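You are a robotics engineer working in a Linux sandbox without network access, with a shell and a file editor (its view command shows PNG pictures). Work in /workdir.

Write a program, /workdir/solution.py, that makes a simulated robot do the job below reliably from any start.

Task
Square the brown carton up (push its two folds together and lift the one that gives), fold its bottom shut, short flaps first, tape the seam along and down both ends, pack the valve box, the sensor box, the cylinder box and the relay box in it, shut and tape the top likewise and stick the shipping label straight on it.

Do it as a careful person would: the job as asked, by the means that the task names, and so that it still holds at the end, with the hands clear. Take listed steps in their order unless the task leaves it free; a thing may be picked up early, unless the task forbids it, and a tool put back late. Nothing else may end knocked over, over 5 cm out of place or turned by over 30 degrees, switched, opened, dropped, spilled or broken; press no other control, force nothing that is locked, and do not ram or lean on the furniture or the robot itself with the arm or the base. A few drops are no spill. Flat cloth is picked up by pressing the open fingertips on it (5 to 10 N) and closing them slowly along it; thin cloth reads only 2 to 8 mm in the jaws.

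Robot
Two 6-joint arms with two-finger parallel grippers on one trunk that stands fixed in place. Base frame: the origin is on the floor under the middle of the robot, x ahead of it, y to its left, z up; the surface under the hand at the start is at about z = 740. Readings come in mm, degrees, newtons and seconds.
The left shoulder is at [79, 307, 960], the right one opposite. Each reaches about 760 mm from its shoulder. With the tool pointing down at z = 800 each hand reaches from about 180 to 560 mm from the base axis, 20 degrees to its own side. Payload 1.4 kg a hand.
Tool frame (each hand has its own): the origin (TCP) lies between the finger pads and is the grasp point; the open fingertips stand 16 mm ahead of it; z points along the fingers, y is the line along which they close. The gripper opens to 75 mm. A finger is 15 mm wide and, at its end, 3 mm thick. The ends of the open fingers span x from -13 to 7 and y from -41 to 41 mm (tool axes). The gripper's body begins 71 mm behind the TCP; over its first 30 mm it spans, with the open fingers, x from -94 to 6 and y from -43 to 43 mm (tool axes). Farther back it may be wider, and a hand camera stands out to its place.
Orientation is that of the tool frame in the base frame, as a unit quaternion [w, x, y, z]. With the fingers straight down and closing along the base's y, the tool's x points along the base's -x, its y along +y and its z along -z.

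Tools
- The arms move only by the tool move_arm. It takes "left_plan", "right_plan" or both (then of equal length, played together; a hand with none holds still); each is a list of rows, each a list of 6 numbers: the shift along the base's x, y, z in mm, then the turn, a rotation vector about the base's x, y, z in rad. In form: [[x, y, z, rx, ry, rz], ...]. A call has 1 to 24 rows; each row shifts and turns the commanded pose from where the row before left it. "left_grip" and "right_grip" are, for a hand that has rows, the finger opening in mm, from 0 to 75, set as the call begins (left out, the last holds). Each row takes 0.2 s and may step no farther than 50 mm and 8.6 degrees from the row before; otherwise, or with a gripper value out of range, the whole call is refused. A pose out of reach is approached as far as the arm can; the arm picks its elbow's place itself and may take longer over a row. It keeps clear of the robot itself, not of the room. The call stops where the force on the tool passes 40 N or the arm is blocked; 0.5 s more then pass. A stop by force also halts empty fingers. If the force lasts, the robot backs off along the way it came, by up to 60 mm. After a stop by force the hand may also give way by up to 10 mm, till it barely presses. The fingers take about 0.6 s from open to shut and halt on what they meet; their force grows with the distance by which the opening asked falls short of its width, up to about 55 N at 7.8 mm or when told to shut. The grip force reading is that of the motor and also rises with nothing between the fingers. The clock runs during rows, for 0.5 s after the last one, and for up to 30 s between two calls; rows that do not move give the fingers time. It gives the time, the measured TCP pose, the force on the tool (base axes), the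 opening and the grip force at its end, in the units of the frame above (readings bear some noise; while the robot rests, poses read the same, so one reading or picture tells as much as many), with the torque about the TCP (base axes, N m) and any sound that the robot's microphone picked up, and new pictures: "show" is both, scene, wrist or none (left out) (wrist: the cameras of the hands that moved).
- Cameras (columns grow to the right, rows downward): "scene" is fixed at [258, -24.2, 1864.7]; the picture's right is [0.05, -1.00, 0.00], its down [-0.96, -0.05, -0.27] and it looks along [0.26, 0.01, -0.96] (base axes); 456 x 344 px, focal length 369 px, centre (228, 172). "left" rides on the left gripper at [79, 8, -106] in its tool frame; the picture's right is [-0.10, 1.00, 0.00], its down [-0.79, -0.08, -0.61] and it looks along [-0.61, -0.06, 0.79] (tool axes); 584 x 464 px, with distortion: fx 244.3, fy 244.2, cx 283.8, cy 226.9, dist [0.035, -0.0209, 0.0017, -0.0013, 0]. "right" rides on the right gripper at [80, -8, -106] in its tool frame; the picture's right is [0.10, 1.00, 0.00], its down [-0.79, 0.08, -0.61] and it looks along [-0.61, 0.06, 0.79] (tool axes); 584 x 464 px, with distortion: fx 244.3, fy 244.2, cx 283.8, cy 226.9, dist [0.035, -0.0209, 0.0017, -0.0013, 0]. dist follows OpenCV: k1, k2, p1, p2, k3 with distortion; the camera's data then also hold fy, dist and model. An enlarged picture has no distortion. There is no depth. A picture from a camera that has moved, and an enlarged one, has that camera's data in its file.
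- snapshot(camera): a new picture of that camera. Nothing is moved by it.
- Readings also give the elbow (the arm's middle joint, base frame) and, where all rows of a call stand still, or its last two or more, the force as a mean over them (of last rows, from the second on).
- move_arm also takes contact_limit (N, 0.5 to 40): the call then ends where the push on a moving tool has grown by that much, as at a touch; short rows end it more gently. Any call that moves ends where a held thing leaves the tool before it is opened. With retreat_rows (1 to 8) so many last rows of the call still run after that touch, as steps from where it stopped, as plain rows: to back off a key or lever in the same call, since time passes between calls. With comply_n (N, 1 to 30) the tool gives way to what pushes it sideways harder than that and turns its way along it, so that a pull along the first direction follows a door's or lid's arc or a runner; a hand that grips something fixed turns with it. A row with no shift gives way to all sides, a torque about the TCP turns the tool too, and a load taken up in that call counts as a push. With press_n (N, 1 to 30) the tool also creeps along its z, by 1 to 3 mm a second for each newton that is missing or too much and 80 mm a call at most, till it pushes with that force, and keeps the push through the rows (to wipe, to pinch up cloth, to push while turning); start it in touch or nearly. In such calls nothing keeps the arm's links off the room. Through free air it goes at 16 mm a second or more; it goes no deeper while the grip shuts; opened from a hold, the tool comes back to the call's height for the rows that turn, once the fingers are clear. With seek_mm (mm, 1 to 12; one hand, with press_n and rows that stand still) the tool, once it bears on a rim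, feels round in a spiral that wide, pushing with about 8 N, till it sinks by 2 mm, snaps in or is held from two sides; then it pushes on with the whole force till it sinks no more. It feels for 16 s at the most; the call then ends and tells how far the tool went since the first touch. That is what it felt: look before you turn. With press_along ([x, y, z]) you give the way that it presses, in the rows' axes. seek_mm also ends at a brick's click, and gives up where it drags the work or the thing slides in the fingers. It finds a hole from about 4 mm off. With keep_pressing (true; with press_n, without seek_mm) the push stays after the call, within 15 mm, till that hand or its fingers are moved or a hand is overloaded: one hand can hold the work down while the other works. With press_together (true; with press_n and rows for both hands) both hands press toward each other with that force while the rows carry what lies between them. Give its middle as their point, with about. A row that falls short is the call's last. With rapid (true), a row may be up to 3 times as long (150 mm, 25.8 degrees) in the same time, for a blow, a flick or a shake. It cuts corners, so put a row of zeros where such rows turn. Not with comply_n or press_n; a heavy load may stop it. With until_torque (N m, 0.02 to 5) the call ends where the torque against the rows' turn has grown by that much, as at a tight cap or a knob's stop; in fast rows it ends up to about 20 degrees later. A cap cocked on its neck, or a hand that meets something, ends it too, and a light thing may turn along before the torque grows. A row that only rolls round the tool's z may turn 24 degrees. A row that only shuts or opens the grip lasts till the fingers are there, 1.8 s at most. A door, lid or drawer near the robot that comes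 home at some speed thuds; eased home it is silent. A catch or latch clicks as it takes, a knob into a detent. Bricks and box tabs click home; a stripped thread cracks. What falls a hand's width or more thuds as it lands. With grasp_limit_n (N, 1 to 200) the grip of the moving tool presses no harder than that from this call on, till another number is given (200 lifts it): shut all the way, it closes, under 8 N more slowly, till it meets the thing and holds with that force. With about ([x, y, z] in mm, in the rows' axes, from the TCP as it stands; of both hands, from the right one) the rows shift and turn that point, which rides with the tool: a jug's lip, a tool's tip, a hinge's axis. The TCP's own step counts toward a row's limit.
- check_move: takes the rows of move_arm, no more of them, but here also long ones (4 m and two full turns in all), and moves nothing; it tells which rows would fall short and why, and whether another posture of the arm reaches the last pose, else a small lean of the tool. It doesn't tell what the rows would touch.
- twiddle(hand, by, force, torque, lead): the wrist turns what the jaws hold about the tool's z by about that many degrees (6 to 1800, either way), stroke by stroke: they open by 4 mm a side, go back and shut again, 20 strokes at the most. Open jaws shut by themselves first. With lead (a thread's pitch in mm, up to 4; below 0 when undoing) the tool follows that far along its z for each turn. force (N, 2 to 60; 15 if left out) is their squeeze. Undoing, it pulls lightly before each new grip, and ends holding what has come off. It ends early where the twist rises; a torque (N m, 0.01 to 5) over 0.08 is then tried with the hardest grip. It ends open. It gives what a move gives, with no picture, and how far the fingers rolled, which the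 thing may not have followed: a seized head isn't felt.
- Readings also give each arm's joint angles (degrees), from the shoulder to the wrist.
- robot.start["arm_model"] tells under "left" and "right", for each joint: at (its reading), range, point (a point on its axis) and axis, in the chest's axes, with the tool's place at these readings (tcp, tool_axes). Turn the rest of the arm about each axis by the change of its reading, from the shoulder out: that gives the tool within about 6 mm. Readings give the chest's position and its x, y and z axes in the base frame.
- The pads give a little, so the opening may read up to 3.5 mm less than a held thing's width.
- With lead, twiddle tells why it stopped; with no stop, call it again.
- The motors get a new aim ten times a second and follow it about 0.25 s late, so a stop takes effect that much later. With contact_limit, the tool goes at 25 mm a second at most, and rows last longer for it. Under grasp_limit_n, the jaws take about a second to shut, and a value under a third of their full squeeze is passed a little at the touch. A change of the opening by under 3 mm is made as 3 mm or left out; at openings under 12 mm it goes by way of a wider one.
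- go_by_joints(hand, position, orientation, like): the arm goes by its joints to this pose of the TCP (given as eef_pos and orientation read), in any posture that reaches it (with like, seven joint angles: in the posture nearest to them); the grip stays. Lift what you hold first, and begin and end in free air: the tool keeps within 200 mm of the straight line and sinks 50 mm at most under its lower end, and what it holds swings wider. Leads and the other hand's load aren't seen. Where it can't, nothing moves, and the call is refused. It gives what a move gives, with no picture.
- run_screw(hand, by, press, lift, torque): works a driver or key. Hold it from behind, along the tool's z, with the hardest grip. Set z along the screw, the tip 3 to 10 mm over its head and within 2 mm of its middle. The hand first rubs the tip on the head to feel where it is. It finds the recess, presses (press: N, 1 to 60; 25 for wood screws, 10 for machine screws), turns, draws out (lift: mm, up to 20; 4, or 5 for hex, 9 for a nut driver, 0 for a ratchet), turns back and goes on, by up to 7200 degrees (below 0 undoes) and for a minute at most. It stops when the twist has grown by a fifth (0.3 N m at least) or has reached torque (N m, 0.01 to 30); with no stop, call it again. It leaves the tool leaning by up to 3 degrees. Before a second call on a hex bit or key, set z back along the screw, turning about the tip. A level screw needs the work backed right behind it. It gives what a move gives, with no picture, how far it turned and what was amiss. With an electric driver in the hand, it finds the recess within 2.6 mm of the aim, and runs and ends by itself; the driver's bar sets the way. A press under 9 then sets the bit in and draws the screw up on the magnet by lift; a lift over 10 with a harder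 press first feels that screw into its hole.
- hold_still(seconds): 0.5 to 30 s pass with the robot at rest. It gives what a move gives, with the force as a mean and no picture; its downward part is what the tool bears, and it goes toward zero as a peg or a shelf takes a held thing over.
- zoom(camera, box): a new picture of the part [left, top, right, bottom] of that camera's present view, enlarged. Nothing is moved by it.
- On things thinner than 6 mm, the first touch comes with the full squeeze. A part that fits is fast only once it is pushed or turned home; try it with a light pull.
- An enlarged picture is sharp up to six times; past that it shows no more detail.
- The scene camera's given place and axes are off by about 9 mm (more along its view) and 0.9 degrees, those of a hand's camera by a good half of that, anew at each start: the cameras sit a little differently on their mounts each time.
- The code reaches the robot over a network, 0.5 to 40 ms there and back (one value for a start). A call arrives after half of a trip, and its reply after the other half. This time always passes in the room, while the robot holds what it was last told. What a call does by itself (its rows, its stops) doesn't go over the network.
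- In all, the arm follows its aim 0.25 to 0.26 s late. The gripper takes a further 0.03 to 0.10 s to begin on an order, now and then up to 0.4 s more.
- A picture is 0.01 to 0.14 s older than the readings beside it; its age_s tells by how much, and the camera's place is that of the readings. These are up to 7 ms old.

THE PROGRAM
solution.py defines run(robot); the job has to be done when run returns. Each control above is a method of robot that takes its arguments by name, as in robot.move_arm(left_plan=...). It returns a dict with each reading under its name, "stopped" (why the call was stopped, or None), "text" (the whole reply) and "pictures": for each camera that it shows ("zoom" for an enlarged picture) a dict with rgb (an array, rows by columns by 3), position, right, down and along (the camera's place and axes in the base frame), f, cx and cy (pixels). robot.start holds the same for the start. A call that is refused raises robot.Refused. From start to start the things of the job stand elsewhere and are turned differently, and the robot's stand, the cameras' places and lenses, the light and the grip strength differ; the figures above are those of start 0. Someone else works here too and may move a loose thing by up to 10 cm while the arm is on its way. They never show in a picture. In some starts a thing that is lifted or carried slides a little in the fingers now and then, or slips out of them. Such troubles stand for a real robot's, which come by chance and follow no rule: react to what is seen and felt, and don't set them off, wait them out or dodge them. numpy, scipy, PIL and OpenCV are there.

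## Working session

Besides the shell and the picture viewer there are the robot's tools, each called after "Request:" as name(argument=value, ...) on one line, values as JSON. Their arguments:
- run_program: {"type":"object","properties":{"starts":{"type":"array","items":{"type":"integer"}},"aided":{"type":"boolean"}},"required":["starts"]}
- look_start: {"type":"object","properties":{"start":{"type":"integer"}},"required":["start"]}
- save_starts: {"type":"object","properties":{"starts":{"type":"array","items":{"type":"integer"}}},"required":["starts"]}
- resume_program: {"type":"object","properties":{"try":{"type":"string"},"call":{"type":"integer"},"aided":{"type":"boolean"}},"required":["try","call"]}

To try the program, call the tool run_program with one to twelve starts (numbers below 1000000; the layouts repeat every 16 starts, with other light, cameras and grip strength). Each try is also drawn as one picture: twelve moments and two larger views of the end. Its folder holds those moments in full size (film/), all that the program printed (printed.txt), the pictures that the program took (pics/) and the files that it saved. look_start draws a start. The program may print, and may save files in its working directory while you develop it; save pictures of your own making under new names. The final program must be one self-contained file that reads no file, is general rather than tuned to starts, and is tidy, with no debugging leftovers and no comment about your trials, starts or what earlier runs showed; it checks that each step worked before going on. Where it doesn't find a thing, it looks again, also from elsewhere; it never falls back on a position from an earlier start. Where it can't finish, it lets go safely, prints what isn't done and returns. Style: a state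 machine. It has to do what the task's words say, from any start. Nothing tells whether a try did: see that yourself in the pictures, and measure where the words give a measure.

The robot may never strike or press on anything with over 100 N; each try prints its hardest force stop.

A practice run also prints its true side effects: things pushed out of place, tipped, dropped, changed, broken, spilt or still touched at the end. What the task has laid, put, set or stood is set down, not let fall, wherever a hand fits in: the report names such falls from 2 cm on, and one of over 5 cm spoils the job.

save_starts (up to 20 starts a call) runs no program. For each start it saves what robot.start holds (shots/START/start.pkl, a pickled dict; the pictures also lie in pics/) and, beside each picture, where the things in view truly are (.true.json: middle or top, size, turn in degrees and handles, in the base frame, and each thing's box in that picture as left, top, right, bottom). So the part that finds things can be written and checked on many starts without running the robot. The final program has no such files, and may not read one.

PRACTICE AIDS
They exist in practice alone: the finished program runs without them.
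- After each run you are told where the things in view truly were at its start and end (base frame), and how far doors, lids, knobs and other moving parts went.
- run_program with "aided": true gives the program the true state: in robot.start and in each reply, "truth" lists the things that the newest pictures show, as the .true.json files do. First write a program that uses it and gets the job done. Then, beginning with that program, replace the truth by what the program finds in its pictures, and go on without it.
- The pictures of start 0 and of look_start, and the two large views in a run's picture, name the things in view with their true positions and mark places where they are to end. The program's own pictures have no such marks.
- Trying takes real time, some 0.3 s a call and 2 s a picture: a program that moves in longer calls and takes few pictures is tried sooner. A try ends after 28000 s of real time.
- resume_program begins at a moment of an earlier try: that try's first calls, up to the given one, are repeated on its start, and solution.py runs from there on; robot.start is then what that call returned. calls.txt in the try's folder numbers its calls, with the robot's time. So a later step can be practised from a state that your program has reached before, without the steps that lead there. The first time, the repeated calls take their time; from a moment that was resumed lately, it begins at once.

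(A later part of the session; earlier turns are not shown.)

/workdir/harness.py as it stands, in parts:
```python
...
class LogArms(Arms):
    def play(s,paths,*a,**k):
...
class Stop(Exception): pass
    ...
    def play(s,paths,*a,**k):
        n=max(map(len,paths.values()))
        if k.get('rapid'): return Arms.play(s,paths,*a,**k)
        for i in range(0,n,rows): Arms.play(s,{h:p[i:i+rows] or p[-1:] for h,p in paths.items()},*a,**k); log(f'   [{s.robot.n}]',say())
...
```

```bash
cd /workdir && cat src/b_arms.py
```

```text
from a_geometry import *
# ---------------------------------------------------------------- the arms

SIDE = {"left": 1.0, "right": -1.0}
OTHER = {"left": "right", "right": "left"}
NOMINAL_BASE = {hand: vec(60, 300 * side, 960) for hand, side in SIDE.items()}
BASE = dict(NOMINAL_BASE)  # set right as the cameras learn where the arms truly stand
Q_LOW = rad([-148, -88, 2, -88, 2, -118])
Q_HIGH = rad([173, 118, 175, 88, 178, 118])
UPPER, FORE, FORE_BEND, WRIST = 264.0, np.hypot(245, 60), np.arctan2(60, 245), 74.0
TCP_OFFSET = vec(44, 0, 166.3)
TOOL_AT_ZERO = ry(np.pi / 2)
TIP = vec(0, 0, 16)
STIFFNESS = vec(80, 80, 80, 10, 10, 10)  # N m per rad
FRICTION_LAG = rad([0.2, 0.75, 0.65, 0.62, 0.44, 0.4])


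def chain(hand, q):
    """Elbow, two wrist points and the tool pose for six joint angles."""
    s = SIDE[hand]
    R = rz(-s * q[0])
    shoulder = BASE[hand] + 20 * R[:, 0]
    R = R @ ry(q[1])
    elbow = shoulder + UPPER * R[:, 2]
    R = R @ ry(q[2] - np.pi / 2)
    wrist = elbow + R @ vec(245, 0, 60)
    R = R @ ry(q[3])
    knuckle = wrist + WRIST * R[:, 0]
    R = R @ rz(s * (q[4] - np.pi / 2)) @ rx(-s * q[5]) @ TOOL_AT_ZERO
    return elbow, wrist, knuckle, pose(knuckle + R @ TCP_OFFSET, R)


def fk(hand, q):
    return chain(hand, q)[-1]


def ik(hand, T):
    """Joint angles for a tool pose, and their distance (rad) from the nearest limit; below 0 is out of reach."""
    s = SIDE[hand]
    w = T[:3, 3] - T[:3, :3] @ TCP_OFFSET - BASE[hand]
    swing = heading(w)
    M = rz(-swing) @ T[:3, :3] @ TOOL_AT_ZERO.T
    pitch = wrap(np.arctan2(-M[2, 0], M[0, 0]) - np.pi / 2) + np.pi / 2
    yaw = np.arcsin(min(1, max(-1, M[1, 0])))
    roll = np.arctan2(-M[1, 2], M[1, 1])
    r = np.hypot(w[0], w[1]) - 20 - WRIST * np.cos(pitch)
    z = w[2] + WRIST * np.sin(pitch)
    c = (r * r + z * z - UPPER ** 2 - FORE ** 2) / (2 * UPPER * FORE)
    bend = np.arccos(min(1, max(-1, c)))
    lean = np.arctan2(r, z) - np.arctan2(FORE * np.sin(bend), UPPER + FORE * np.cos(bend))
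    elbow = bend + FORE_BEND
    q = vec(-s * swing, lean, elbow, pitch - lean - elbow + np.pi / 2, np.pi / 2 + s * yaw, -s * roll)
    return q, min((q - Q_LOW).min(), (Q_HIGH - q).min(), 0.5 * (bend - 0.25) if c < 1 else 0.875 - c)


def joint_twists(hand, q):
    """How the hand moves (shift of the origin, turn) per rad of each joint."""
    s = SIDE[hand]
    elbow, wrist, knuckle, T = chain(hand, q)
    base, R = BASE[hand], rz(-s * q[0])
    axes = [-s * UP, R[:, 1], R[:, 1], R[:, 1], s * cross(knuckle - wrist, R[:, 1]) / WRIST, -s * T[:3, 2]]
    return np.hstack([np.cross([base, base + 20 * R[:, 0], elbow, wrist, knuckle, knuckle], axes), axes]).T


def jacobian(hand, q, point):
    """Motion (mm per rad of each joint) of a point given in the tool frame."""
    twists = joint_twists(hand, q)
    return twists[:3] + np.cross(twists[3:].T, apply(fk(hand, q), point)).T


def fingertips(p, z, x=None, y=None):
    """The tool pose that has the fingertips at p."""
    return frame(p, z, x, y) @ pose(-TIP)


class Push(NamedTuple):
    """A tool pose, with the force that a point of the tool is to exert there."""
    pose: np.ndarray
    force: np.ndarray = ZERO
    at: np.ndarray = TIP


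def as_push(goal):
    return goal if isinstance(goal, Push) else Push(goal)


def placed(W, way):
    return [Push(W @ goal.pose, W[:3, :3] @ goal.force, goal.at) for goal in map(as_push, way)]


class Arms:
    """Drives the soft arms, allowing for their joints' offsets, give and friction."""

    def __init__(self, robot):
        BASE.update(NOMINAL_BASE)
        self.robot = robot
        self.offset = {h: np.zeros(6) for h in SIDE}
        self.lead = {h: np.zeros(6) for h in SIDE}
        self.weight = {h: (0.0, ZERO) for h in SIDE}
        self.reply = robot.start
        self.sent, self.goal = {}, {}
        for hand in SIDE:
            self.start_afresh(hand)

    def reading(self, hand):
        w, x, y, z = self.reply[hand + "_orientation"]
        return pose(self.reply[hand + "_eef_pos"], Rotation.from_quat([x, y, z, w]).as_matrix())

    def angles(self, hand):
        return rad(np.delete(self.reply[hand + "_joint angles"], 2))

    def q(self, hand):
        return self.angles(hand) + self.offset[hand]

    def now(self, hand):
        return fk(hand, self.q(hand))

    def tip(self, hand):
        return apply(self.now(hand), TIP)

    def opening(self, hand):
        return self.reply[hand + "_opening"]

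    def pinching(self, hand):
        return self.opening(hand) > 1 and self.reply[hand + "_finger_force"] > 5

    def aim(self, hand):
        return self.goal[hand].pose

    def lag(self, hand):
        """What the hand's working point falls short of its goal."""
        goal = self.goal[hand]
        return apply(goal.pose, goal.at) - apply(self.now(hand), goal.at)

    def start_afresh(self, hand):
        """Takes it that the hand, free of outside force, has got to where it was told."""
        self.sent[hand] = ik(hand, shifted(self.reading(hand), BASE[hand] - NOMINAL_BASE[hand]))[0] + self.lead[hand]
        self.ease(hand)

    def line_up(self, hand):
        """In free air: tells the arm its goal outright, since after a stop it is not known just what it holds to."""
        q = self.command(hand, self.goal[hand])
        T = shifted(fk(hand, q), NOMINAL_BASE[hand] - BASE[hand])
        orientation = np.roll(Rotation.from_matrix(T[:3, :3]).as_quat(), 1)
        with contextlib.suppress(self.robot.Refused):
            self.reply = self.robot.go_by_joints(hand=hand, position=T[:3, 3].tolist(), orientation=orientation.tolist(),
                                                 like=np.insert(deg(q), 2, 0).tolist())
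            self.sent[hand] = q

    def ease(self, hand):
        self.goal[hand] = Push(self.now(hand))

    def give(self, hand, q, force, at):
        """How far the joints give under that force."""
        return jacobian(hand, q, at).T @ force / 1000 / STIFFNESS

    def sag(self, hand, q):
        """How far (mm) its load draws the hand from where it is told to be; at about 50 the robot takes the arm for blocked."""
        newtons, at = self.weight[hand]
        return norm(jacobian(hand, q, ZERO) @ self.give(hand, q, newtons * UP, at))

    def allowance(self, hand, q):
        newtons, at = self.weight[hand]
        return self.give(hand, q, newtons * UP, at) + self.lead[hand] - self.offset[hand]

    def exerted(self, hand, at=TIP):
        """The force that this point of the tool exerts, from how far the joints have given."""
        q = self.q(hand)
        given = self.sent[hand] - self.allowance(hand, q) - q
        return np.linalg.lstsq(np.array([self.give(hand, q, e, at) / FRICTION_LAG for e in np.eye(3)]).T, given / FRICTION_LAG, rcond=None)[0]

    def command(self, hand, goal):
        """The joint angles to ask for, so that the tool gets to the goal."""
        q, margin = ik(hand, goal.pose)
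        before, margin_before = ik(hand, self.aim(hand))
        require(margin > min(margin_before, 0) - 0.05, f"the {hand} arm cannot reach")
        self.lead[hand] = np.clip(self.lead[hand] + 8 * (q - before), -FRICTION_LAG, FRICTION_LAG)
        self.goal[hand] = goal
        q = np.clip(q + self.give(hand, q, goal.force, goal.at) + self.allowance(hand, q), Q_LOW, Q_HIGH)
        q[2] = max(q[2], FORE_BEND + 0.2)
        return q

    def play(self, paths, grip=None, rapid=False, **options):
        """Plays goals, a row for each, both hands in step."""
        limit = (90, 24) if rapid else (49, 8.4)
        rows = {h: [] for h in paths}
        sent, kept = dict(self.sent), (dict(self.goal), dict(self.lead))
        try:
            for k in range(max(map(len, paths.values()))):
                asked = {h: self.command(h, as_push(path[min(k, len(path) - 1)])) for h, path in paths.items()}
                legs = {h: (fk(h, sent[h]), fk(h, asked[h])) for h in paths}
                n = len(fractions(max(span(*leg, *limit) for leg in legs.values())))
                for h, (A, B) in legs.items():
                    rows[h] += [(np.r_[B[:3, 3] - A[:3, 3], turn_between(A, B)] / n).tolist()] * n
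                sent.update(asked)
        except Trouble:
            self.goal, self.lead = kept
            raise
        self.sent = sent
        options.update({h + "_grip": float(opening) for h, opening in (grip or {}).items()}, **({"rapid": True} if rapid else {}))
        self.heard = ""
        for first in range(0, max(map(len, rows.values())), 24):
            self.reply = self.robot.move_arm(**{h + "_plan": r[first:first + 24] for h, r in rows.items()}, **options)
            text = self.reply["text"]
            self.heard += "".join(line for line in text.splitlines() if line.startswith("heard"))
            if self.reply["stopped"] or "out of reach" in text:
                for hand in paths:
                    self.lead[hand] = np.zeros(6)
                    self.start_afresh(hand)
                raise Trouble(f"the arm was stopped ({self.reply['stopped'] or 'out of reach'})")

    def move(self, goals, mm=30, degrees=6, **options):
        """Moves straight through the goals, by about that much a row."""
        goals = {h: [as_push(g) for g in (way if isinstance(way, list) else [way])] for h, way in goals.items()}
        paths = {h: [self.goal[h]] for h in goals}
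        for k in range(max(map(len, goals.values()))):
            legs = {h: (paths[h][-1], way[min(k, len(way) - 1)]) for h, way in goals.items()}
            steps = max(max(span(a.pose, b.pose, mm, degrees), norm(b.force - a.force) / 6) for a, b in legs.values())
            for h, (a, b) in legs.items():
                at = b.at if b.force.any() else a.at
                paths[h] += [Push(blend(a.pose, b.pose, t), a.force + t * (b.force - a.force), at) for t in fractions(steps)[:-1]] + [b]
        self.play({h: path[1:] for h, path in paths.items()}, **options)

    def grip(self, hand, opening, newtons=200):
        self.play({hand: [self.goal[hand]]}, {hand: opening}, grasp_limit_n=newtons)
        return self.opening(hand)

    def wait(self, seconds=0.5):
        self.reply = self.robot.hold_still(seconds=seconds)
```

```bash
cd /workdir && cp solution.py good_098.py && cat > solution.py <<'E'
import sys; sys.path.insert(0,'/workdir')
from harness import play
def run(robot): play(robot,mishaps=4,until='square')
E
```

```text
(no output)
```

Request:
run_program(starts=[58], aided=true)

```text
start 58: the program ran to its end; ended at 39 s after 23 calls; force stops 0; side effects: pk cylinder on the floor; picture: runs/099_start58/film.png
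truly, at the start (base frame, mm): brown carton middle [560.0, -212.0, 742.0], turned -106.0 degrees; valve box middle [432.0, 139.0, 758.0], turned -137.0 degrees; brown carton inside top [517.0, -200.0, 818.0], turned -106.0 degrees; sensor box middle [579.0, 6.0, 754.0], turned 105.0 degrees; cylinder box middle [382.0, -46.0, 756.0], turned -121.0 degrees; relay box middle [477.0, 41.0, 757.0], turned 133.0 degrees; shipping label middle [712.0, -17.0, 815.0], turned -110.0 degrees; brown carton front bottom flap middle [474.0, -187.0, 742.0], turned to 0.0 degrees (shut 90.0, open 0.0); brown carton back bottom flap middle [432.0, -331.0, 751.0], turned to 0.0 degrees (shut 90.0, open 0.0); brown carton left bottom flap middle [488.0, -155.0, 748.0], turned to 0.0 degrees (shut 90.0, open 0.0); brown carton back wall middle [518.0, -356.0, 751.0], turned to 178.0 degrees (shut 90.0, open 0.0); brown carton left wall middle [569.0, -179.0, 748.0], turned to 2.0 degrees (shut 90.0, open 0.0); brown carton front top flap middle [645.0, -237.0, 742.0], turned to 0.0 degrees (shut 90.0, open 0.0); brown carton left top flap middle [651.0, -202.0, 748.0], turned to 0.0 degrees (shut 90.0, open 0.0); red scrap tray middle [570.0, 700.0, 752.0], turned -90.0 degrees; brown carton back top flap middle [603.0, -381.0, 751.0], turned to 0.0 degrees (shut 90.0, open 0.0)
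truly, at the end (base frame, mm): brown carton middle [459.0, -278.0, 742.0], turned -92.0 degrees; valve box middle [432.0, 139.0, 758.0], turned -137.0 degrees; brown carton inside top [415.0, -276.0, 818.0], turned -92.0 degrees; sensor box middle [579.0, 6.0, 754.0], turned 105.0 degrees; cylinder box middle [450.0, -81.0, 16.0], turned 59.0 degrees; relay box middle [477.0, 41.0, 757.0], turned 133.0 degrees; shipping label middle [712.0, -17.0, 815.0], turned -110.0 degrees; brown carton right bottom flap middle [368.0, -459.0, 744.0], turned to 0.0 degrees (shut 90.0, open 0.0); brown carton back bottom flap middle [365.0, -424.0, 751.0], turned to 0.0 degrees (shut 90.0, open 0.0); brown carton back wall middle [454.0, -427.0, 751.0], turned to 178.0 degrees (shut 90.0, open 0.0)
truly, parts that move: brown carton front bottom flap turns from 90 (shut) to 0 (open) degrees: 0 at the start, 0 to 0.1 on the way, 0.1 at the end; brown carton back bottom flap turns from 90 (shut) to 0 (open) degrees: 0 at the start, 0 to 0 on the way, 0 at the end; brown carton left bottom flap turns from 90 (shut) to 0 (open) degrees: 0 at the start, 0 to 0 on the way, 0 at the end; brown carton back wall turns from 90 (shut) to 0 (open) degrees: 178 at the start, 178 to 178 on the way, 178 at the end; brown carton left wall turns from 90 (shut) to 0 (open) degrees: 2 at the start, 2 to 2 on the way, 2 at the end; brown carton front top flap turns from 90 (shut) to 0 (open) degrees: 0 at the start, 0 to 0.1 on the way, 0.1 at the end; brown carton left top flap turns from 90 (shut) to 0 (open) degrees: 0 at the start, 0 to 0 on the way, 0 at the end; brown carton back top flap turns from 90 (shut) to 0 (open) degrees: 0 at the start, 0 to 0 on the way, 0 at the end
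```

```bash
cd /workdir && ./lg 099_start58 | cut -c1-330; ls runs/099_start58/film
```

```text
== [0] survey t0 wall0 pics0
 [1] park t2 L lag[6 0 0] F[1 0 2] g75.1 R lag[0 5 -5] F[0 0 -2] g75.1 
 search carton 0.71 (552,-286,746) y75 roll90 sq2 
 search feeder 0.68 (748,-26,777) y-18
 search valve box 0.68 (444,134,758) y50
 search sensor box 0.63 (588,2,754) y100
 search cylinder box 1.00 (396,-46,756) y60
 search relay box 0.71 (492,38,757) y130
 [2] look cpu2.7 carton (541,-284,746) y74 roll90 sq2 err ? 636/637; feeder (746,-24,778) y-21 err ? 206/227; valve box (435,139,758) y43 err [2.9 0.5 -0.1] [-0.1 0 0.2] 156/156; sensor box (582,7,754) y105 err [3.1 1.3 -0.2] [0.1 -0.1 0.3] 88/88; cylinder box (384,-46,756) y59 err [1.8 0.1 -0.2] [0 0 0.3] 83/84; relay box (480,
 search board 0.75 (806,-381,740) y82
 search tape gun 0.61 (572,-642,769) y6
 [3] look cpu0.7 tape gun (572,-644,769) y9 err ? 177/191;
== [3] slide t2 wall7 pics2
 [4] approach t11 L lag[2 2 0] F[0 0 0] g66.0 | (539,-284,746) y74 roll90 sq2 
 [7] look l cpu0.5 cylinder box (382,-46,756) y59 err [0.2 0.1 0.1] [-0.1 0.1 0.2] 58/58;
 [8] take t14 L lag[1 0 -1] F[0 0 0] g66.0 
 [9] grip t17 L lag[1 -1 1] F[0 0 0] g33.7 
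 [10] take t18 L lag[0 -1 2] F[0 0 0] g33.7 
 [11] set_down t20 L lag[2 0 1] F[0 0 -2] g33.7 | (538,-284,746) y74 roll90 sq2 
 [12] set_down t21 L lag[3 0 1] F[1 1 -5] g33.7 
 [13] set_down t22 L lag[0 1 -1] F[0 0 -2] g33.7 
 [14] !move_arm: heard: thud
 [14] let_go t23 L lag[0 0 0] F[0 0 -1] g53.7 
 [15] set_down t24 L lag[0 -1 -1] F[0 0 0] g53.7 
 [16] approach t28 L lag[0 -2 -1] F[0 0 -2] g53.7 R lag[-1 -1 1] F[0 0 1] g75.1 | (539,-284,746) y74 roll90 sq2 
 [19] look r cpu0.4 carton (540,-284,746) y74 roll90 sq2 err [1.6 0 -0.4] [-0.1 0 0] 334/335;
 [21] slide t36 R lag[1 -2 1] F[0 0 -1] g75.1 | (457,-353,746) y88 roll90 sq2 
 [22] park t39 R lag[1 -1 1] F[0 0 1] g75.1 
 refuted cylinder box 7/46
 search cylinder box 0.34 None
 [23] look cpu0.6 carton (458,-353,746) y88 roll90 sq2 err [1.3 -0.7 -0.1] [0.1 -0.2 0.3] 364/364;
== [23] slide t39 wall34 pics7
== [23] square t39 wall34 pics7
== [23] end t39 wall34 pics7
00_0s.png
01_3s.png
02_5s.png
03_5s.png
04_11s.png
05_17s.png
06_22s.png
07_27s.png
08_34s.png
09_34s.png
10_39s.png
11_39s.png
```

View /workdir/runs/099_start58/film.png

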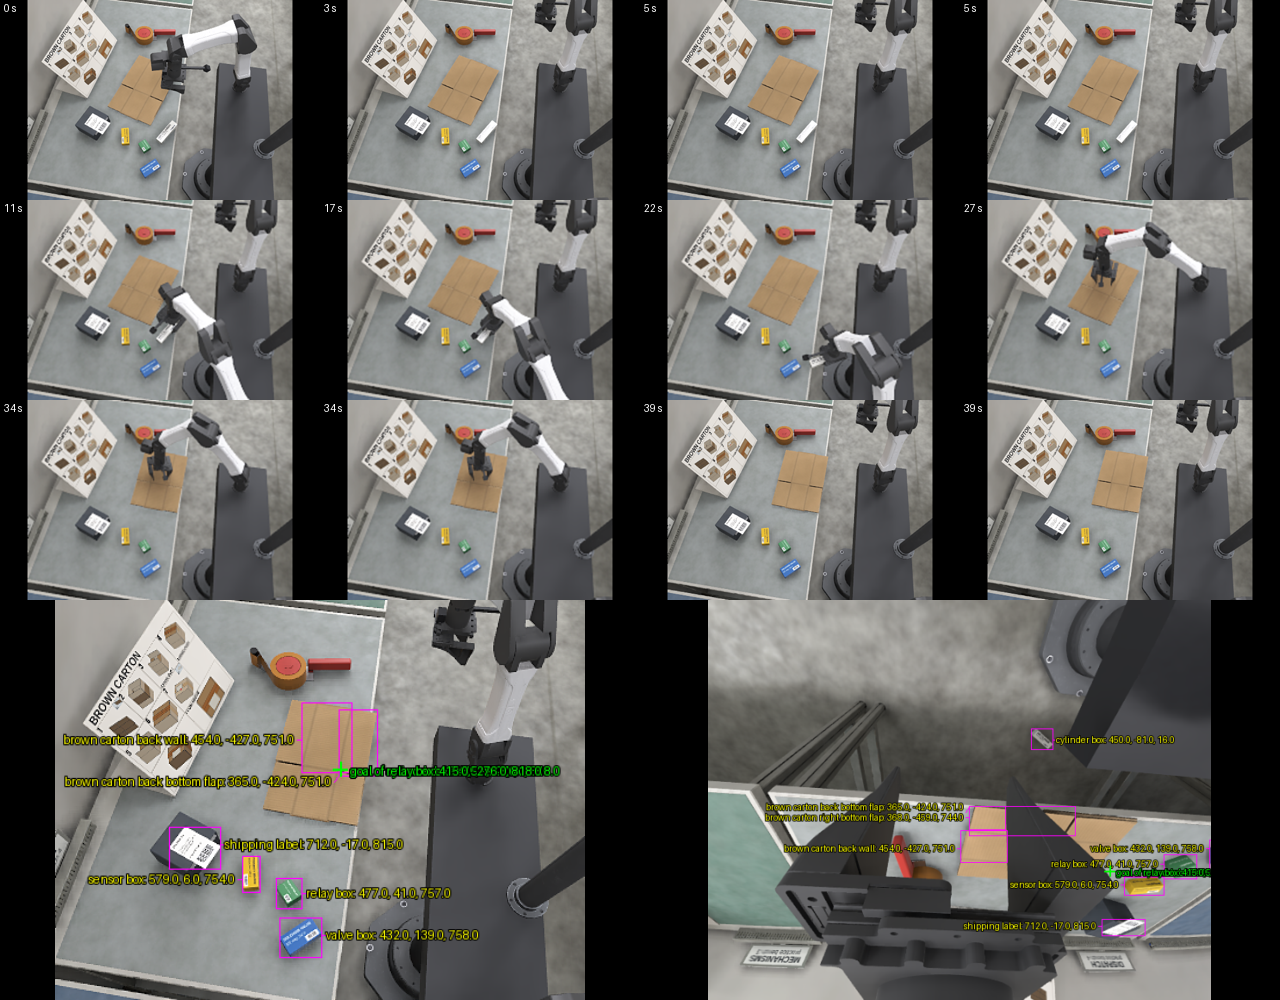

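```bash
cd /workdir && cat src/f_eyes.py
```

```text
from e_strokes import *
# ---------------------------------------------------------------- pictures

# A colour's range of hue (degrees) and its least saturation; brown takes in the tape's orange.
HUES = {"brown": (15, 46, 0.22), "orange": (20, 42, 0.5), "yellow": (36, 62, 0.2), "red": (-20, 14, 0.35),
        "green": (95, 160, 0.13), "blue": (200, 240, 0.1)}
COLOURS = [*HUES, "white", "pale", "dark", ""]
WARM = COLOURS.index("orange")  # the colours up to this one do not show against each other
ARM_GROUPS = [range(0, 9), range(9, 18), range(18, 27), range(27, 31), (26, 31, 32), range(32, 38), range(36, 40), range(38, 43)]
HIDDEN = -1
USUAL_GREY = vec(140, 140, 133)


def sample(image, pixels, *layer, order=1, outside=0):
    return ndimage.map_coordinates(image, np.broadcast_arrays(*layer, pixels[..., 1], pixels[..., 0]), order=order, cval=outside)


def circle(n):
    return np.array([[np.cos(a), np.sin(a)] for a in 2 * np.pi * fractions(n)])


@functools.cache
def wireframe(half, drum):
    """Points along a part's edges, each with the normals of the two faces that meet there."""
    ring = circle(24) if drum else itertools.product((-1, 1), repeat=2)
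    hull, rows = ConvexHull([vec(*xy, z) * half for xy in ring for z in (-1, 1)]), []
    for (face, k), neighbour in np.ndenumerate(hull.neighbors):
        a, b = hull.equations[[face, neighbour], :3]
        p, q = hull.points[np.delete(hull.simplices[face], k)]
        if face < neighbour and a @ b < 0.999 and norm(q - p) > 2:
            steps = fractions(norm(q - p) / 7)
            rows += [[p + t * (q - p), a, b] for t in steps - steps[0] / 2]
    return hull.points, *np.array(rows).transpose(1, 0, 2)


class Rim(NamedTuple):
    """Points of an outline: their part and colour, their place and the way out, in the room and in the picture."""
    part: np.ndarray
    colour: np.ndarray
    point: np.ndarray
    out: np.ndarray
    pixel: np.ndarray
    normal: np.ndarray
    scale: np.ndarray


class View:
    """A picture freed of distortion, with a map for each colour."""

    def __init__(self, camera, picture, arms, world, greys):
        self.camera = camera
        self.joints = {hand: (arms.angles(hand), arms.opening(hand)) for hand in SIDE}
        self.f = vec(picture["f"], picture.get("fy", picture["f"]))
        self.centre = vec(picture["cx"], picture["cy"]) - 0.5
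        self.T = frame(picture["position"], picture["along"], x=vec(*picture["right"]))
        rgb = picture["rgb"].astype(np.float32) + 8
        if "dist" in picture:
            rgb = cv2.undistort(rgb, np.vstack([np.column_stack([np.diag(self.f), self.centre]), UP]), vec(*picture["dist"]))
        self.blank = ndimage.binary_dilation(rgb[..., 1] < 8, iterations=3, border_value=1)
        greys[camera] = self.table_grey(rgb, world, greys.get(camera, USUAL_GREY))
        self.rgb = np.float32(rgb / greys[camera])
        hue, saturation, self.light = cv2.split(cv2.cvtColor(cv2.GaussianBlur(self.rgb, (0, 0), 0.6), cv2.COLOR_RGB2HSV))
        maps = {"pale": (self.light > 0.5) & (saturation < 0.17), "dark": (self.light < 0.68) & (saturation < 0.3)}
        maps["white"] = np.clip((self.light - 1.04) / 0.28, 0, 1.3) * maps["pale"]
        for colour, (low, high, least) in HUES.items():
            maps[colour] = ((hue - low) % 360 < high - low) & (saturation > least)
        maps["blue"] &= saturation * np.maximum(self.light, 0.57) > 0.17  # glare makes it pale
        for colour in ("yellow", "green", "blue"):
            maps[colour] = np.maximum(maps[colour], 0.5 * maps["white"])
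        lettering = np.ones((2 * round(self.f[0] / (70 if camera in SIDE else 330)) + 1,) * 2)
        self.maps = np.array([cv2.morphologyEx(np.float32(maps[colour]), cv2.MORPH_CLOSE, lettering) for colour in COLOURS[:-1]])

    def table_grey(self, rgb, world, before):
        """The colour of the bare table in this picture; if too little of it shows, it has the tint of all that looks grey."""
        everything = rgb[::8, ::8].reshape(-1, 3) / before
        everything = np.vstack([np.ones(3), everything[np.ptp(everything, axis=1) < 0.3 * everything[:, 1]]])
        grey = before * np.median(everything / everything[:, 1:2], axis=0)
        covered = np.zeros(rgb.shape[:2], np.uint8)
        for _, T, half in (block for thing in world.known() for block in thing.blocks()):
            self.paint(covered, apply(T, wireframe(tuple(half + 6), False)[0]), 1)
        pixels = self.project(np.array([[x, y, TABLE] for x in range(380, 600, 12) for y in np.arange(-700, max(world.left - 20, 190), 12)]))[0]
        table = sample(rgb.transpose(2, 0, 1) * (1 - covered), pixels[:, None], np.arange(3), order=0) / grey
        table = table[(table[:, 1] > 0.67) & (np.ptp(table, axis=1) < 0.2 * table[:, 1])]
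        return grey * np.median(table, axis=0) if len(table) > 60 else grey

    def project(self, points):
        """Their pixels and depths."""
        local = (points - self.T[:3, 3]) @ self.T[:3, :3]
        return local[..., :2] / np.maximum(local[..., 2:], 1) * self.f + self.centre, local[..., 2]

    def paint(self, canvas, points, value, radii=None):
        """Fills the outline of these points, or of balls round them."""
        pixels, depths = self.project(points)
        ahead = depths > (15 if radii is None else radii + 12)
        if radii is not None:
            pixels = pixels[:, None] + circle(8) * (radii * self.f[0] / np.maximum(depths, 1))[:, None, None]
        if ahead.any():
            cv2.fillConvexPoly(canvas, cv2.convexHull(np.int32(16 * pixels[ahead].reshape(-1, 2))), int(value), shift=4)

    def hidden(self, offsets):
        """Where the picture shows nothing, or an arm."""
        canvas = np.zeros(self.blank.shape, np.uint8)
        self.paint(canvas, apply(CHEST[1], wireframe(tuple(CHEST[2]), False)[1]), 1)
        for hand, (q, opening) in self.joints.items():
            balls = arm_balls(hand, q + offsets[hand], opening)
            for group in ARM_GROUPS[:3 if hand == self.camera else None]:
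                self.paint(canvas, balls[group, :3], 1, balls[group, 3] + (1 if hand == self.camera else 5))
        return (canvas > 0) | self.blank | (cv2.dilate(canvas, np.ones((61, 61))) * self.maps[-1] * (self.camera in SIDE) > 0)

    def outlines(self, things, hidden):
        """The part of each thing's outline that should show."""
        canvas, eye, rims = np.full(hidden.shape, len(COLOURS), np.int16), self.T[:3, 3], {}
        for number, thing in enumerate(sorted(things, key=lambda t: -norm(t.p - eye)), 1):
            rows = []
            for k, part in sorted(enumerate(thing.parts()), key=lambda p: -norm(apply(thing.T, p[1].pose[:3, 3]) - eye)):
                T, colour = thing.T @ part.pose, COLOURS.index(part.colour)
                corners, points, a, b = wireframe(tuple(part.half), part.drum)
                self.paint(canvas, apply(T, np.vstack([corners, points])), 16 * number + max(colour, WARM))
                rays = points - apply(inv(T), eye)
                on = ((rays * a).sum(1) * (rays * b).sum(1) < 0) & bool(part.colour)
                out = np.abs((rays * b).sum(1))[on, None] * a[on] + np.abs((rays * a).sum(1))[on, None] * b[on]
                rows.append((np.full(len(out), k), np.full(len(out), colour), apply(T, points[on]), out @ T[:3, :3].T))
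            rims[thing] = number, self.rim(*map(np.concatenate, zip(*rows)))
        canvas[hidden] = HIDDEN
        for thing, (number, rim) in rims.items():
            inside, outside = (sample(canvas, rim.pixel + d * rim.normal, order=0, outside=HIDDEN) for d in (-2.5, 2.5))
            own = np.maximum(rim.colour, WARM)
            shows = (inside == 16 * number + own) & (outside % 16 != own) & (outside != HIDDEN)
            shows &= (rim.scale > 0) & (rim.point[:, 2] < TABLE + thing.stands_out_to) & (not thing.sheet or thing.hand != self.camera)
            rims[thing] = Rim(*(column[shows] for column in rim))
        return rims

    def rim(self, part, colour, point, out):
        out = out / norm(out, axis=1, keepdims=True)
        pixel, depth = self.project(point)
        normal = out @ self.T[:3, :2]
        length = norm(normal, axis=1)
        return Rim(part, colour, point, out, pixel, normal / length[:, None], self.f[0] / depth / length)

    def misses(self, rim, reach):
        """How many pixels farther out than each point its colour ends; nan where it does not within reach."""
        steps = np.arange(-int(reach.max()) - 3, int(reach.max()) + 4)
        profiles = sample(self.maps, rim.pixel[:, None] + steps[:, None] * rim.normal[:, None], rim.colour[:, None])
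        drops = ndimage.correlate1d(profiles, vec(1, 1, 1, 0, -1, -1, -1) / 3) * (np.abs(steps) <= reach[:, None])
        best = (drops * (1 - 0.25 * (steps / reach[:, None]) ** 2)).argmax(1)
        across = rim.pixel[:, None] + (steps[best, None] + np.arange(-3, 4))[..., None] * rim.normal[:, None]
        changes = (np.diff(sample(self.rgb.transpose(2, 0, 1), across[:, :, None], np.arange(3)), axis=1) ** 2).sum(2) + 1e-9
        return np.where(drops.max(1) > 0.4, steps[best] + changes @ np.arange(-2.5, 3) / changes.sum(1), np.nan)

    def matches(self, thing, places, hidden):
        """The best of the places in each region for each shape and turn of the thing, led by how well it fits."""
        maps, eye = np.where(hidden, np.nan, self.maps), self.T[:3, 3]
        far = ndimage.distance_transform_edt(~(maps[COLOURS.index(thing.parts()[0].colour)] > 0.7))
        pixels, depths = self.project(places)
        places = places[sample(far, pixels, order=0, outside=1e4) * np.abs(depths) / self.f[0] < 2 * thing.grain + thing.hollow]
        regions = np.round((places - thing.p) / max(0.3 * (eye[2] - TABLE), 140)) @ (1, 100, 0)
        for region in (places[regions == number] for number in np.unique(regions)):
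            middle, centred = region.mean(0), copy.copy(self)
            centred.T, centred.f = frame(eye, middle - eye, x=AHEAD), vec(0.6, 0.6) * norm(middle - eye)
            centred.centre = vec(*hidden.shape[::-1]) / 2
            for (cost, shape), turn in itertools.product(thing.shapes(), thing.turns):
                twin = shape.at(pose(middle + (shape.p - middle) * UP, rz(rad(turn)) @ shape.T[:3, :3]))
                rim = centred.outlines([twin], np.zeros_like(hidden))[twin]
                rim = Rim(*(column[::len(column) // 50 + 1] for column in rim))
                points = (region - middle)[:, None] + rim.point
                inside, outside = (sample(maps, self.project(points + d * rim.out)[0], rim.colour, order=0, outside=np.nan)
                                   for d in np.outer((-1, 1), thing.grain * np.resize((0.6, 1.2), len(rim.part)))[..., None])
                scores = np.nan_to_num(inside - outside - 0.2).sum(1) / max(len(rim.part), 1) - cost
                yield scores.max(), twin.at(shifted(twin.T, region[scores.argmax()] - middle))

    def find_fingertips(self, tool):
        """The fingertips that stand out in a hand's own picture: their places on the tool and their pixels."""
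        tips = {side: vec(7, side * (self.joints[self.camera][1] / 2 + 1.5), 16) for side in (1, -1)}
        pixels = {side: self.project(apply(tool, tip))[0] for side, tip in tips.items()}
        drawn, found = np.full(self.light.shape, 255, np.uint8), []
        for side, pixel in pixels.items():
            wedge = np.array([[-1.5, 0.7], [1.5, 0.7], [13, 18], [-5, 18]]) * (side, 1) * self.f / 244
            cv2.fillConvexPoly(drawn, np.int32(16 * (pixel + wedge)), 0, cv2.LINE_AA, 4)
        for side, (u, v) in ((side, np.int32(pixel)) for side, pixel in pixels.items()):
            match = cv2.matchTemplate(np.minimum(self.light[v - 34:v + 35, u - 34:u + 35], 0.9), np.float32(drawn[v - 10:v + 11, u - 10:u + 11]), cv2.TM_CCOEFF_NORMED)
            _, likeness, _, place = cv2.minMaxLoc(match)
            if likeness > 0.88:
                found.append((tips[side], pixels[side] + place - 24))
        return found


# ---------------------------------------------------------------- finding things

def own_twists(T):
    """How a body moves (shift of the origin, turn) when it shifts along and turns about its own axes."""
    R = T[:3, :3]
    return np.block([[R, np.cross(T[:3, 3], R.T).T], [np.zeros((3, 3)), R]])


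def nudged(T, step):
    return T @ pose(step[:3], rot(step[3:]))


class Eyes:
    """Fits the things' outlines to the pictures; a Kalman filter also learns how the cameras sit and how the joints misread."""

    def __init__(self, robot, arms, world):
        self.robot, self.arms, self.world, self.greys = robot, arms, world, {}
        first = {camera: self.view(camera, picture) for camera, picture in robot.start["pictures"].items()}
        self.mount = {camera: inv(arms.now(camera)) @ view.T if camera in SIDE else view.T for camera, view in first.items()}
        self.overview, self.unused = first["scene"], [first[hand] for hand in SIDE]
        self.latest, self.agreement = {}, {}
        sizes = {**dict.fromkeys(first, 6), "left arm": 9, "right arm": 9, **{t.name: 6 + len(t.angles) for t in world.things}}
        self.slot = {name: slice(end - size, end) for (name, size), end in zip(sizes.items(), np.cumsum(list(sizes.values())))}
        self.cov = np.eye(sum(sizes.values()))
        self.doubt("scene", np.diag(vec(7, 7, 14, *rad([0.7] * 3)) ** 2))
        for hand in SIDE:
            self.doubt(hand, np.diag(vec(3.5, 3.5, 6, *rad([0.45] * 3)) ** 2))
            A = np.diag(vec(*rad([0.6, 0.6, 0.6, 2.5, 2.5, 2.5]), 3, 3, 3))
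            A[6:, :6] = -jacobian(hand, rad([0, 25, 90, 65, 90, 0]), ZERO) @ A[:6, :6]  # joints are off by degrees, yet the TCP only by millimetres
            self.doubt(hand + " arm", A @ A.T)

    def doubt(self, name, cov):
        slot = self.slot[name]
        self.cov[slot], self.cov[:, slot] = 0, 0
        self.cov[slot, slot] = cov

    def loosen(self, thing):
        """Allows for the thing having slid on the table or in the fingers."""
        if thing.hand:
            R, spread = thing.grasp[:3, :3], vec(4, 0.7, 4, *rad([thing.flop, 4, 1]))
        else:
            thing.T = thing.at_rest()
            R, spread = thing.T[:3, :3], vec(15, 15, 0.8, *rad([0.5, 0.5, 8]))
        A = block_diag(R.T * spread[:3], R.T * spread[3:], np.diag(thing.play()))
        self.doubt(thing.name, A @ A.T)

    # ---- taking pictures

    def view(self, camera, picture):
        return View(camera, picture, self.arms, self.world, self.greys)

    def scene_view(self, things):
        """The whole scene, or the part round these things enlarged."""
        if not things:
            self.overview = self.view("scene", self.robot.snapshot(camera="scene")["pictures"]["scene"])
            return self.overview
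        size = vec(*self.overview.light.shape[::-1])
        pixels, depths = self.overview.project(np.array([thing.p for thing in things]))
        half = size * min(((np.ptp(pixels, axis=0) + 500 * self.overview.f / depths.mean()) / size).max(), 1) / 2
        middle = np.clip((pixels.min(0) + pixels.max(0)) / 2, half, size - half)
        reply = self.robot.zoom(camera="scene", box=[round(x) for x in (*(middle - half), *(middle + half))])
        return self.view("scene", reply["pictures"]["zoom"])

    def hand_view(self, hand):
        return self.view(hand, self.robot.snapshot(camera=hand)["pictures"][hand])

    def tool(self, view):
        return fk(view.camera, view.joints[view.camera][0] + self.arms.offset[view.camera]) if view.camera in SIDE else pose()

    def place(self, views):
        """Puts the cameras and the held things where they are now believed to be."""
        for view in views:
            view.T = self.tool(view) @ self.mount[view.camera]
        for thing in self.world.things:
            if thing.hand:
                thing.T = self.arms.now(thing.hand) @ thing.grasp

    # ---- fitting

    def twists(self, view, name, T, hand):
        """How a body moves with each number of the filter's state."""
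        twists = np.zeros((6, len(self.cov)))
        twists[:, self.slot[name]][:, :6] = own_twists(T)
        if hand in SIDE:
            twists[:, self.slot[hand + " arm"]] = np.hstack([joint_twists(hand, view.joints[hand][0] + self.arms.offset[hand]), np.eye(6, 3)])
        return twists

    def slopes(self, view, rim, twists, thing=None):
        """How many pixels each point of a rim moves out with each number of the filter's state."""
        slopes = np.hstack([rim.out, np.cross(rim.point, rim.out)]) @ (twists - self.twists(view, view.camera, view.T, view.camera))
        if thing and len(thing.angles):
            before = np.array([inv(thing.T @ part.pose) for part in thing.parts()])
            for k, change in enumerate(0.001 * np.eye(len(thing.angles))):
                twin = thing.bent(change)
                moves = (twin.T @ np.array([part.pose for part in twin.parts()]) @ before - np.eye(4))[rim.part, :3] / 0.001
                slopes[:, self.slot[thing.name].start + 6 + k] = np.einsum("ni,nij,nj->n", rim.out, moves, np.insert(rim.point, 3, 1, axis=1))
        return slopes * rim.scale[:, None]

    def measure(self, view, tips, things, reach):
        """Slopes, misses and noise (pixels) of each thing's outline and of the fingertips."""
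        for thing, rim in view.outlines(things, view.hidden(self.arms.offset)).items():
            if len(rim.part) > 3:
                slopes = self.slopes(view, rim, self.twists(view, thing.name, thing.T, thing.hand), thing)
                noise = np.hypot(0.8, 0.8 * rim.scale)
                likely = 3 * np.sqrt(((slopes @ self.cov) * slopes).sum(1))
                yield thing, slopes, view.misses(rim, 3 * noise + np.minimum(likely, reach)), noise
        for tip, pixel in tips:
            point = apply(self.tool(view), tip)
            rim = view.rim(None, None, np.array([point] * 2), np.cross(point - view.T[:3, 3], view.T[:3, :2].T))
            twists = self.twists(view, view.camera, np.zeros((4, 4)), view.camera)
            yield None, self.slopes(view, rim, twists), ((pixel - rim.pixel) * rim.normal).sum(1), np.full(2, 1.5)

    def shift(self, step):
        for camera, mount in self.mount.items():
            self.mount[camera] = nudged(mount, step[self.slot[camera]])
        for hand in SIDE:
            self.arms.offset[hand] = self.arms.offset[hand] + step[self.slot[hand + " arm"]][:6]
            BASE[hand] = BASE[hand] + step[self.slot[hand + " arm"]][6:]
        for thing in self.world.known():
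            own = step[self.slot[thing.name]]
            if thing.hand:
                thing.grasp = nudged(thing.grasp, own[:6])
            thing.become(thing.at(nudged(thing.T, own[:6])).bent(own[6:]))

    def fit(self, views, things, keep=True):
        """Gives the things whose outlines disagree with the pictures; the fit is kept only if there are none."""
        prior, moved = np.linalg.inv(self.cov), np.zeros(len(self.cov))
        self.place(views)
        tips = [view.find_fingertips(self.tool(view)) if view.camera in SIDE else [] for view in views]
        for reach in (28, 20, 14, 9, 5, 3, 1, 0):
            weights, pull, seen, agreed = prior.copy(), -prior @ moved, Counter(), Counter()
            for view, found in zip(views, tips):
                for thing, slopes, misses, noise in self.measure(view, found, things, reach):
                    good, misses = np.isfinite(misses), np.nan_to_num(misses)
                    weight = good * min(1, 12 / max(good.sum(), 1)) / ((noise + reach / 4) ** 2 + misses ** 2 / 2)
                    weights += slopes.T * weight @ slopes
                    pull += slopes.T * weight @ misses
                    seen[thing] += len(good)
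                    agreed[thing] += good.sum()
            step = np.linalg.solve(weights, pull)
            moved += step
            self.shift(step)
            self.place(views)
        self.tally = {thing.name: (agreed[thing], seen[thing]) for thing in things if seen[thing]}
        self.agreement = {thing: (agreed[thing] + 3) / (seen[thing] + 4) for thing in things}
        refuted = [thing for thing in things if agreed[thing] < 0.6 * seen[thing] - 5]
        if refuted or not keep:
            self.shift(-moved)
            self.place(views)
        else:
            self.cov = np.linalg.inv(weights)
        return refuted

    # ---- searching

    def search(self, thing, views, reach):
        """Tries the thing at every place within reach and every turn; takes the best if it is good enough."""
        start = thing.at(thing.at_rest())
        grid = np.array([[x, y, start.p[2]] for x in np.arange(*thing.range_x, thing.grain) for y in np.arange(-850, 450, thing.grain)])
        grid = grid[(norm(grid - start.p, axis=1) < reach) & self.world.before_board(grid)]
        others = Room(self.world.blocks(), ignore=(thing.name, "table"))
        grid = grid[thing.dropped | (block_gaps(others.poses, others.halves, np.insert(grid, 3, 0, axis=1)).min(0) > 0)]
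        tries = (found for view in views for found in view.matches(start, grid, view.hidden(self.arms.offset)))
        score, twin = max(tries, key=lambda found: found[0], default=(0, None))
        self.score = score
        if score > 0.34:
            thing.become(twin)
        return score > 0.34

    def perched(self, thing):
        """The fallen thing on the table, on a box and on the feeder, each looking the same to the scene camera."""
        ray = self.overview.T[:3, 3] - thing.p
        for perch in (0, 32, 2 * Feeder.height):
            twin = thing.at(shifted(thing.T, (perch - thing.perch) * ray / ray[2]))
            twin.perch = perch
            yield twin

    def can_lie(self, thing):
        room = Room(self.world.blocks(), ignore=(thing.name, "carton"))
        return room.gap(vec(*thing.p, 8)[None]) > 0 > room.gap(vec(*(thing.p - (thing.height + 8) * UP), 4)[None])

    def reconsider(self, thing, views, reach):
        """Takes the guess at the thing's shape and place, or at how it sits in the fingers, that agrees best with the pictures."""
        def merit(cost, guess):
            thing.become(guess.at(guess.T))
            self.loosen(thing)
            self.fit(views, self.world.known(), keep=False)
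            return self.agreement[thing] - cost
        believed = thing.at(thing.T)
        guesses = [(-0.03, believed), *(believed.slipped() if thing.hand else believed.shapes())]
        if not thing.hand and self.search(thing, views, reach):
            guesses.append((0.03, thing.at(thing.T)))
        best = max(guesses, key=lambda guess: merit(*guess))[1]
        if thing.dropped and not thing.hand:
            best = max(self.perched(best), key=lambda guess: merit(0.05 * (guess.perch != best.perch) - 0.3 * self.can_lie(guess), guess))
        thing.become(best)
        self.loosen(thing)

    def look(self, things, hands=(), everywhere=False):
        """Looks with the scene camera and these hands' cameras; gives those of the things that it does not find."""
        if hands:
            self.arms.wait()
        self.place([self.overview])
        views = [self.scene_view(() if everywhere else things), *map(self.hand_view, hands)]
        self.place(views)
        self.latest = {view.camera: view for view in views}
        for hand in SIDE:
            slot = self.slot[hand + " arm"]
            self.cov[slot, slot] += np.diag(vec(*rad([0.1, 0.1, 0.1, 0.3, 0.3, 0.3]), 0.3, 0.3, 0.3) ** 2)
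        missing = [thing for thing in things if thing.T is None and not self.search(thing, views, np.inf)]
        found, searched, reach = [thing for thing in things if thing not in missing], set(), np.inf if everywhere else 160
        for thing in found:
            self.loosen(thing)
        self.fit(views, self.world.known(), keep=False)
        for thing in [thing for thing in found if self.agreement[thing] < 0.82 or thing.dropped and not thing.hand]:
            self.reconsider(thing, views, reach)
        while refuted := self.fit(views + self.unused, [thing for thing in self.world.known() if thing not in missing]):
            for thing in refuted:
                if thing.hand or thing in searched or not self.search(thing, views, reach):
                    missing.append(thing)
                searched.add(thing)
                self.loosen(thing)
        self.unused = []
        return [thing for thing in things if thing in missing]

    def find_table(self):
        """Finds the bright rim at the table's near and left edges, and the board at its back."""
        view, world = self.overview, self.world

        def edge(lines, inward):
            outside, *inside = (sample(view.light, view.project(lines + d * inward)[0], outside=np.nan) for d in (-6, 5, 20, 35))
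            return lines[np.nan_to_num(np.clip(np.min(inside, axis=0) - outside, 0, 0.5)).mean(1).argmax(), 0]
        world.near = edge(np.array([[[x, y, TABLE] for y in range(-650, 190, 10)] for x in range(160, 420, 3)]), AHEAD)[0]
        world.left = edge(np.array([[[world.near + x, y, TABLE] for x in range(20, 400, 10)] for y in range(170, 450, 3)]), -LEFTWARD)[1]
        world.board.T = None
        return self.search(world.board, [view], np.inf)

    def share(self, camera, colour, points):
        """How much of that colour these points (in the frame of the carton's lid) show in the camera's last picture."""
        view = self.latest[camera]
        shown = np.where(view.hidden(self.arms.offset), np.nan, np.minimum(view.maps[COLOURS.index(colour)], 1))
        values = sample(shown, view.project(apply(self.world.carton.lid(), points))[0], order=0, outside=np.nan)
        return np.nansum(values, axis=-1) / np.maximum(np.isfinite(values).sum(-1), values.shape[-1] / 2)

    def find_packed(self, box):
        """Finds a packed box's top in the right hand's last picture, near where it was put; tells whether it is there."""
        def cover(alongs, acrosses):
            tops = apply(box.stowed, np.array([vec(*xy, 1) for xy in itertools.product(alongs, acrosses)]) * box.half)
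            return self.share("right", box.colour.replace("white", "pale"), shifts[:, None] + tops)
        shifts = np.array([[a, b, 0] for a in range(-40, 41, 2) for b in range(-44, 45, 2)])
        inside = cover(np.linspace(-0.97, 0.97, 16), np.linspace(-0.9, 0.9, 6))
        best = (inside - cover((-1.12, -1.04, 1.04, 1.12), (-0.5, 0.5)) / 3 - norm(shifts, axis=1) / 1000).argmax()
        if inside[best] > 0.4:
            box.stowed = shifted(box.stowed, shifts[best])
        self.score = inside[best]
        return inside[best] > 0.4

    def bare(self, camera, points):
        """How many of these points on the tape's way show in the camera's last picture, neither redder nor glossier than the card beside them."""
        view = self.latest[camera]
        hidden = view.hidden(self.arms.offset)

        def mean(channel, acrosses):
            pixels = view.project(apply(self.world.carton.lid(), np.array(points)[:, None] + np.outer(acrosses, NEAR)))[0]
            return np.ma.masked_invalid(sample(np.where(hidden, np.nan, np.log(view.rgb[..., channel] + 0.01)), pixels, outside=np.nan)).mean(1)
        red, green = (mean(k, [*range(-17, -6, 2), *range(7, 18, 2)]) - mean(k, [*range(-42, -31, 2), *range(32, 43, 2)]) for k in (0, 1))
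        self.score = np.ma.concatenate([red - green, red])
        return ((red - green < 0.04) & (red < 0.15)).filled(False).sum()

    def tape_on_seam(self):
        return self.bare("scene", [(along, 0, 0) for along in range(-100, 101, 20)]) < 2

    def tape_on_end(self, hand):
        return not self.bare(hand, [(SIDE[hand] * END, 0, -down) for down in (13, 30, 48)])
```

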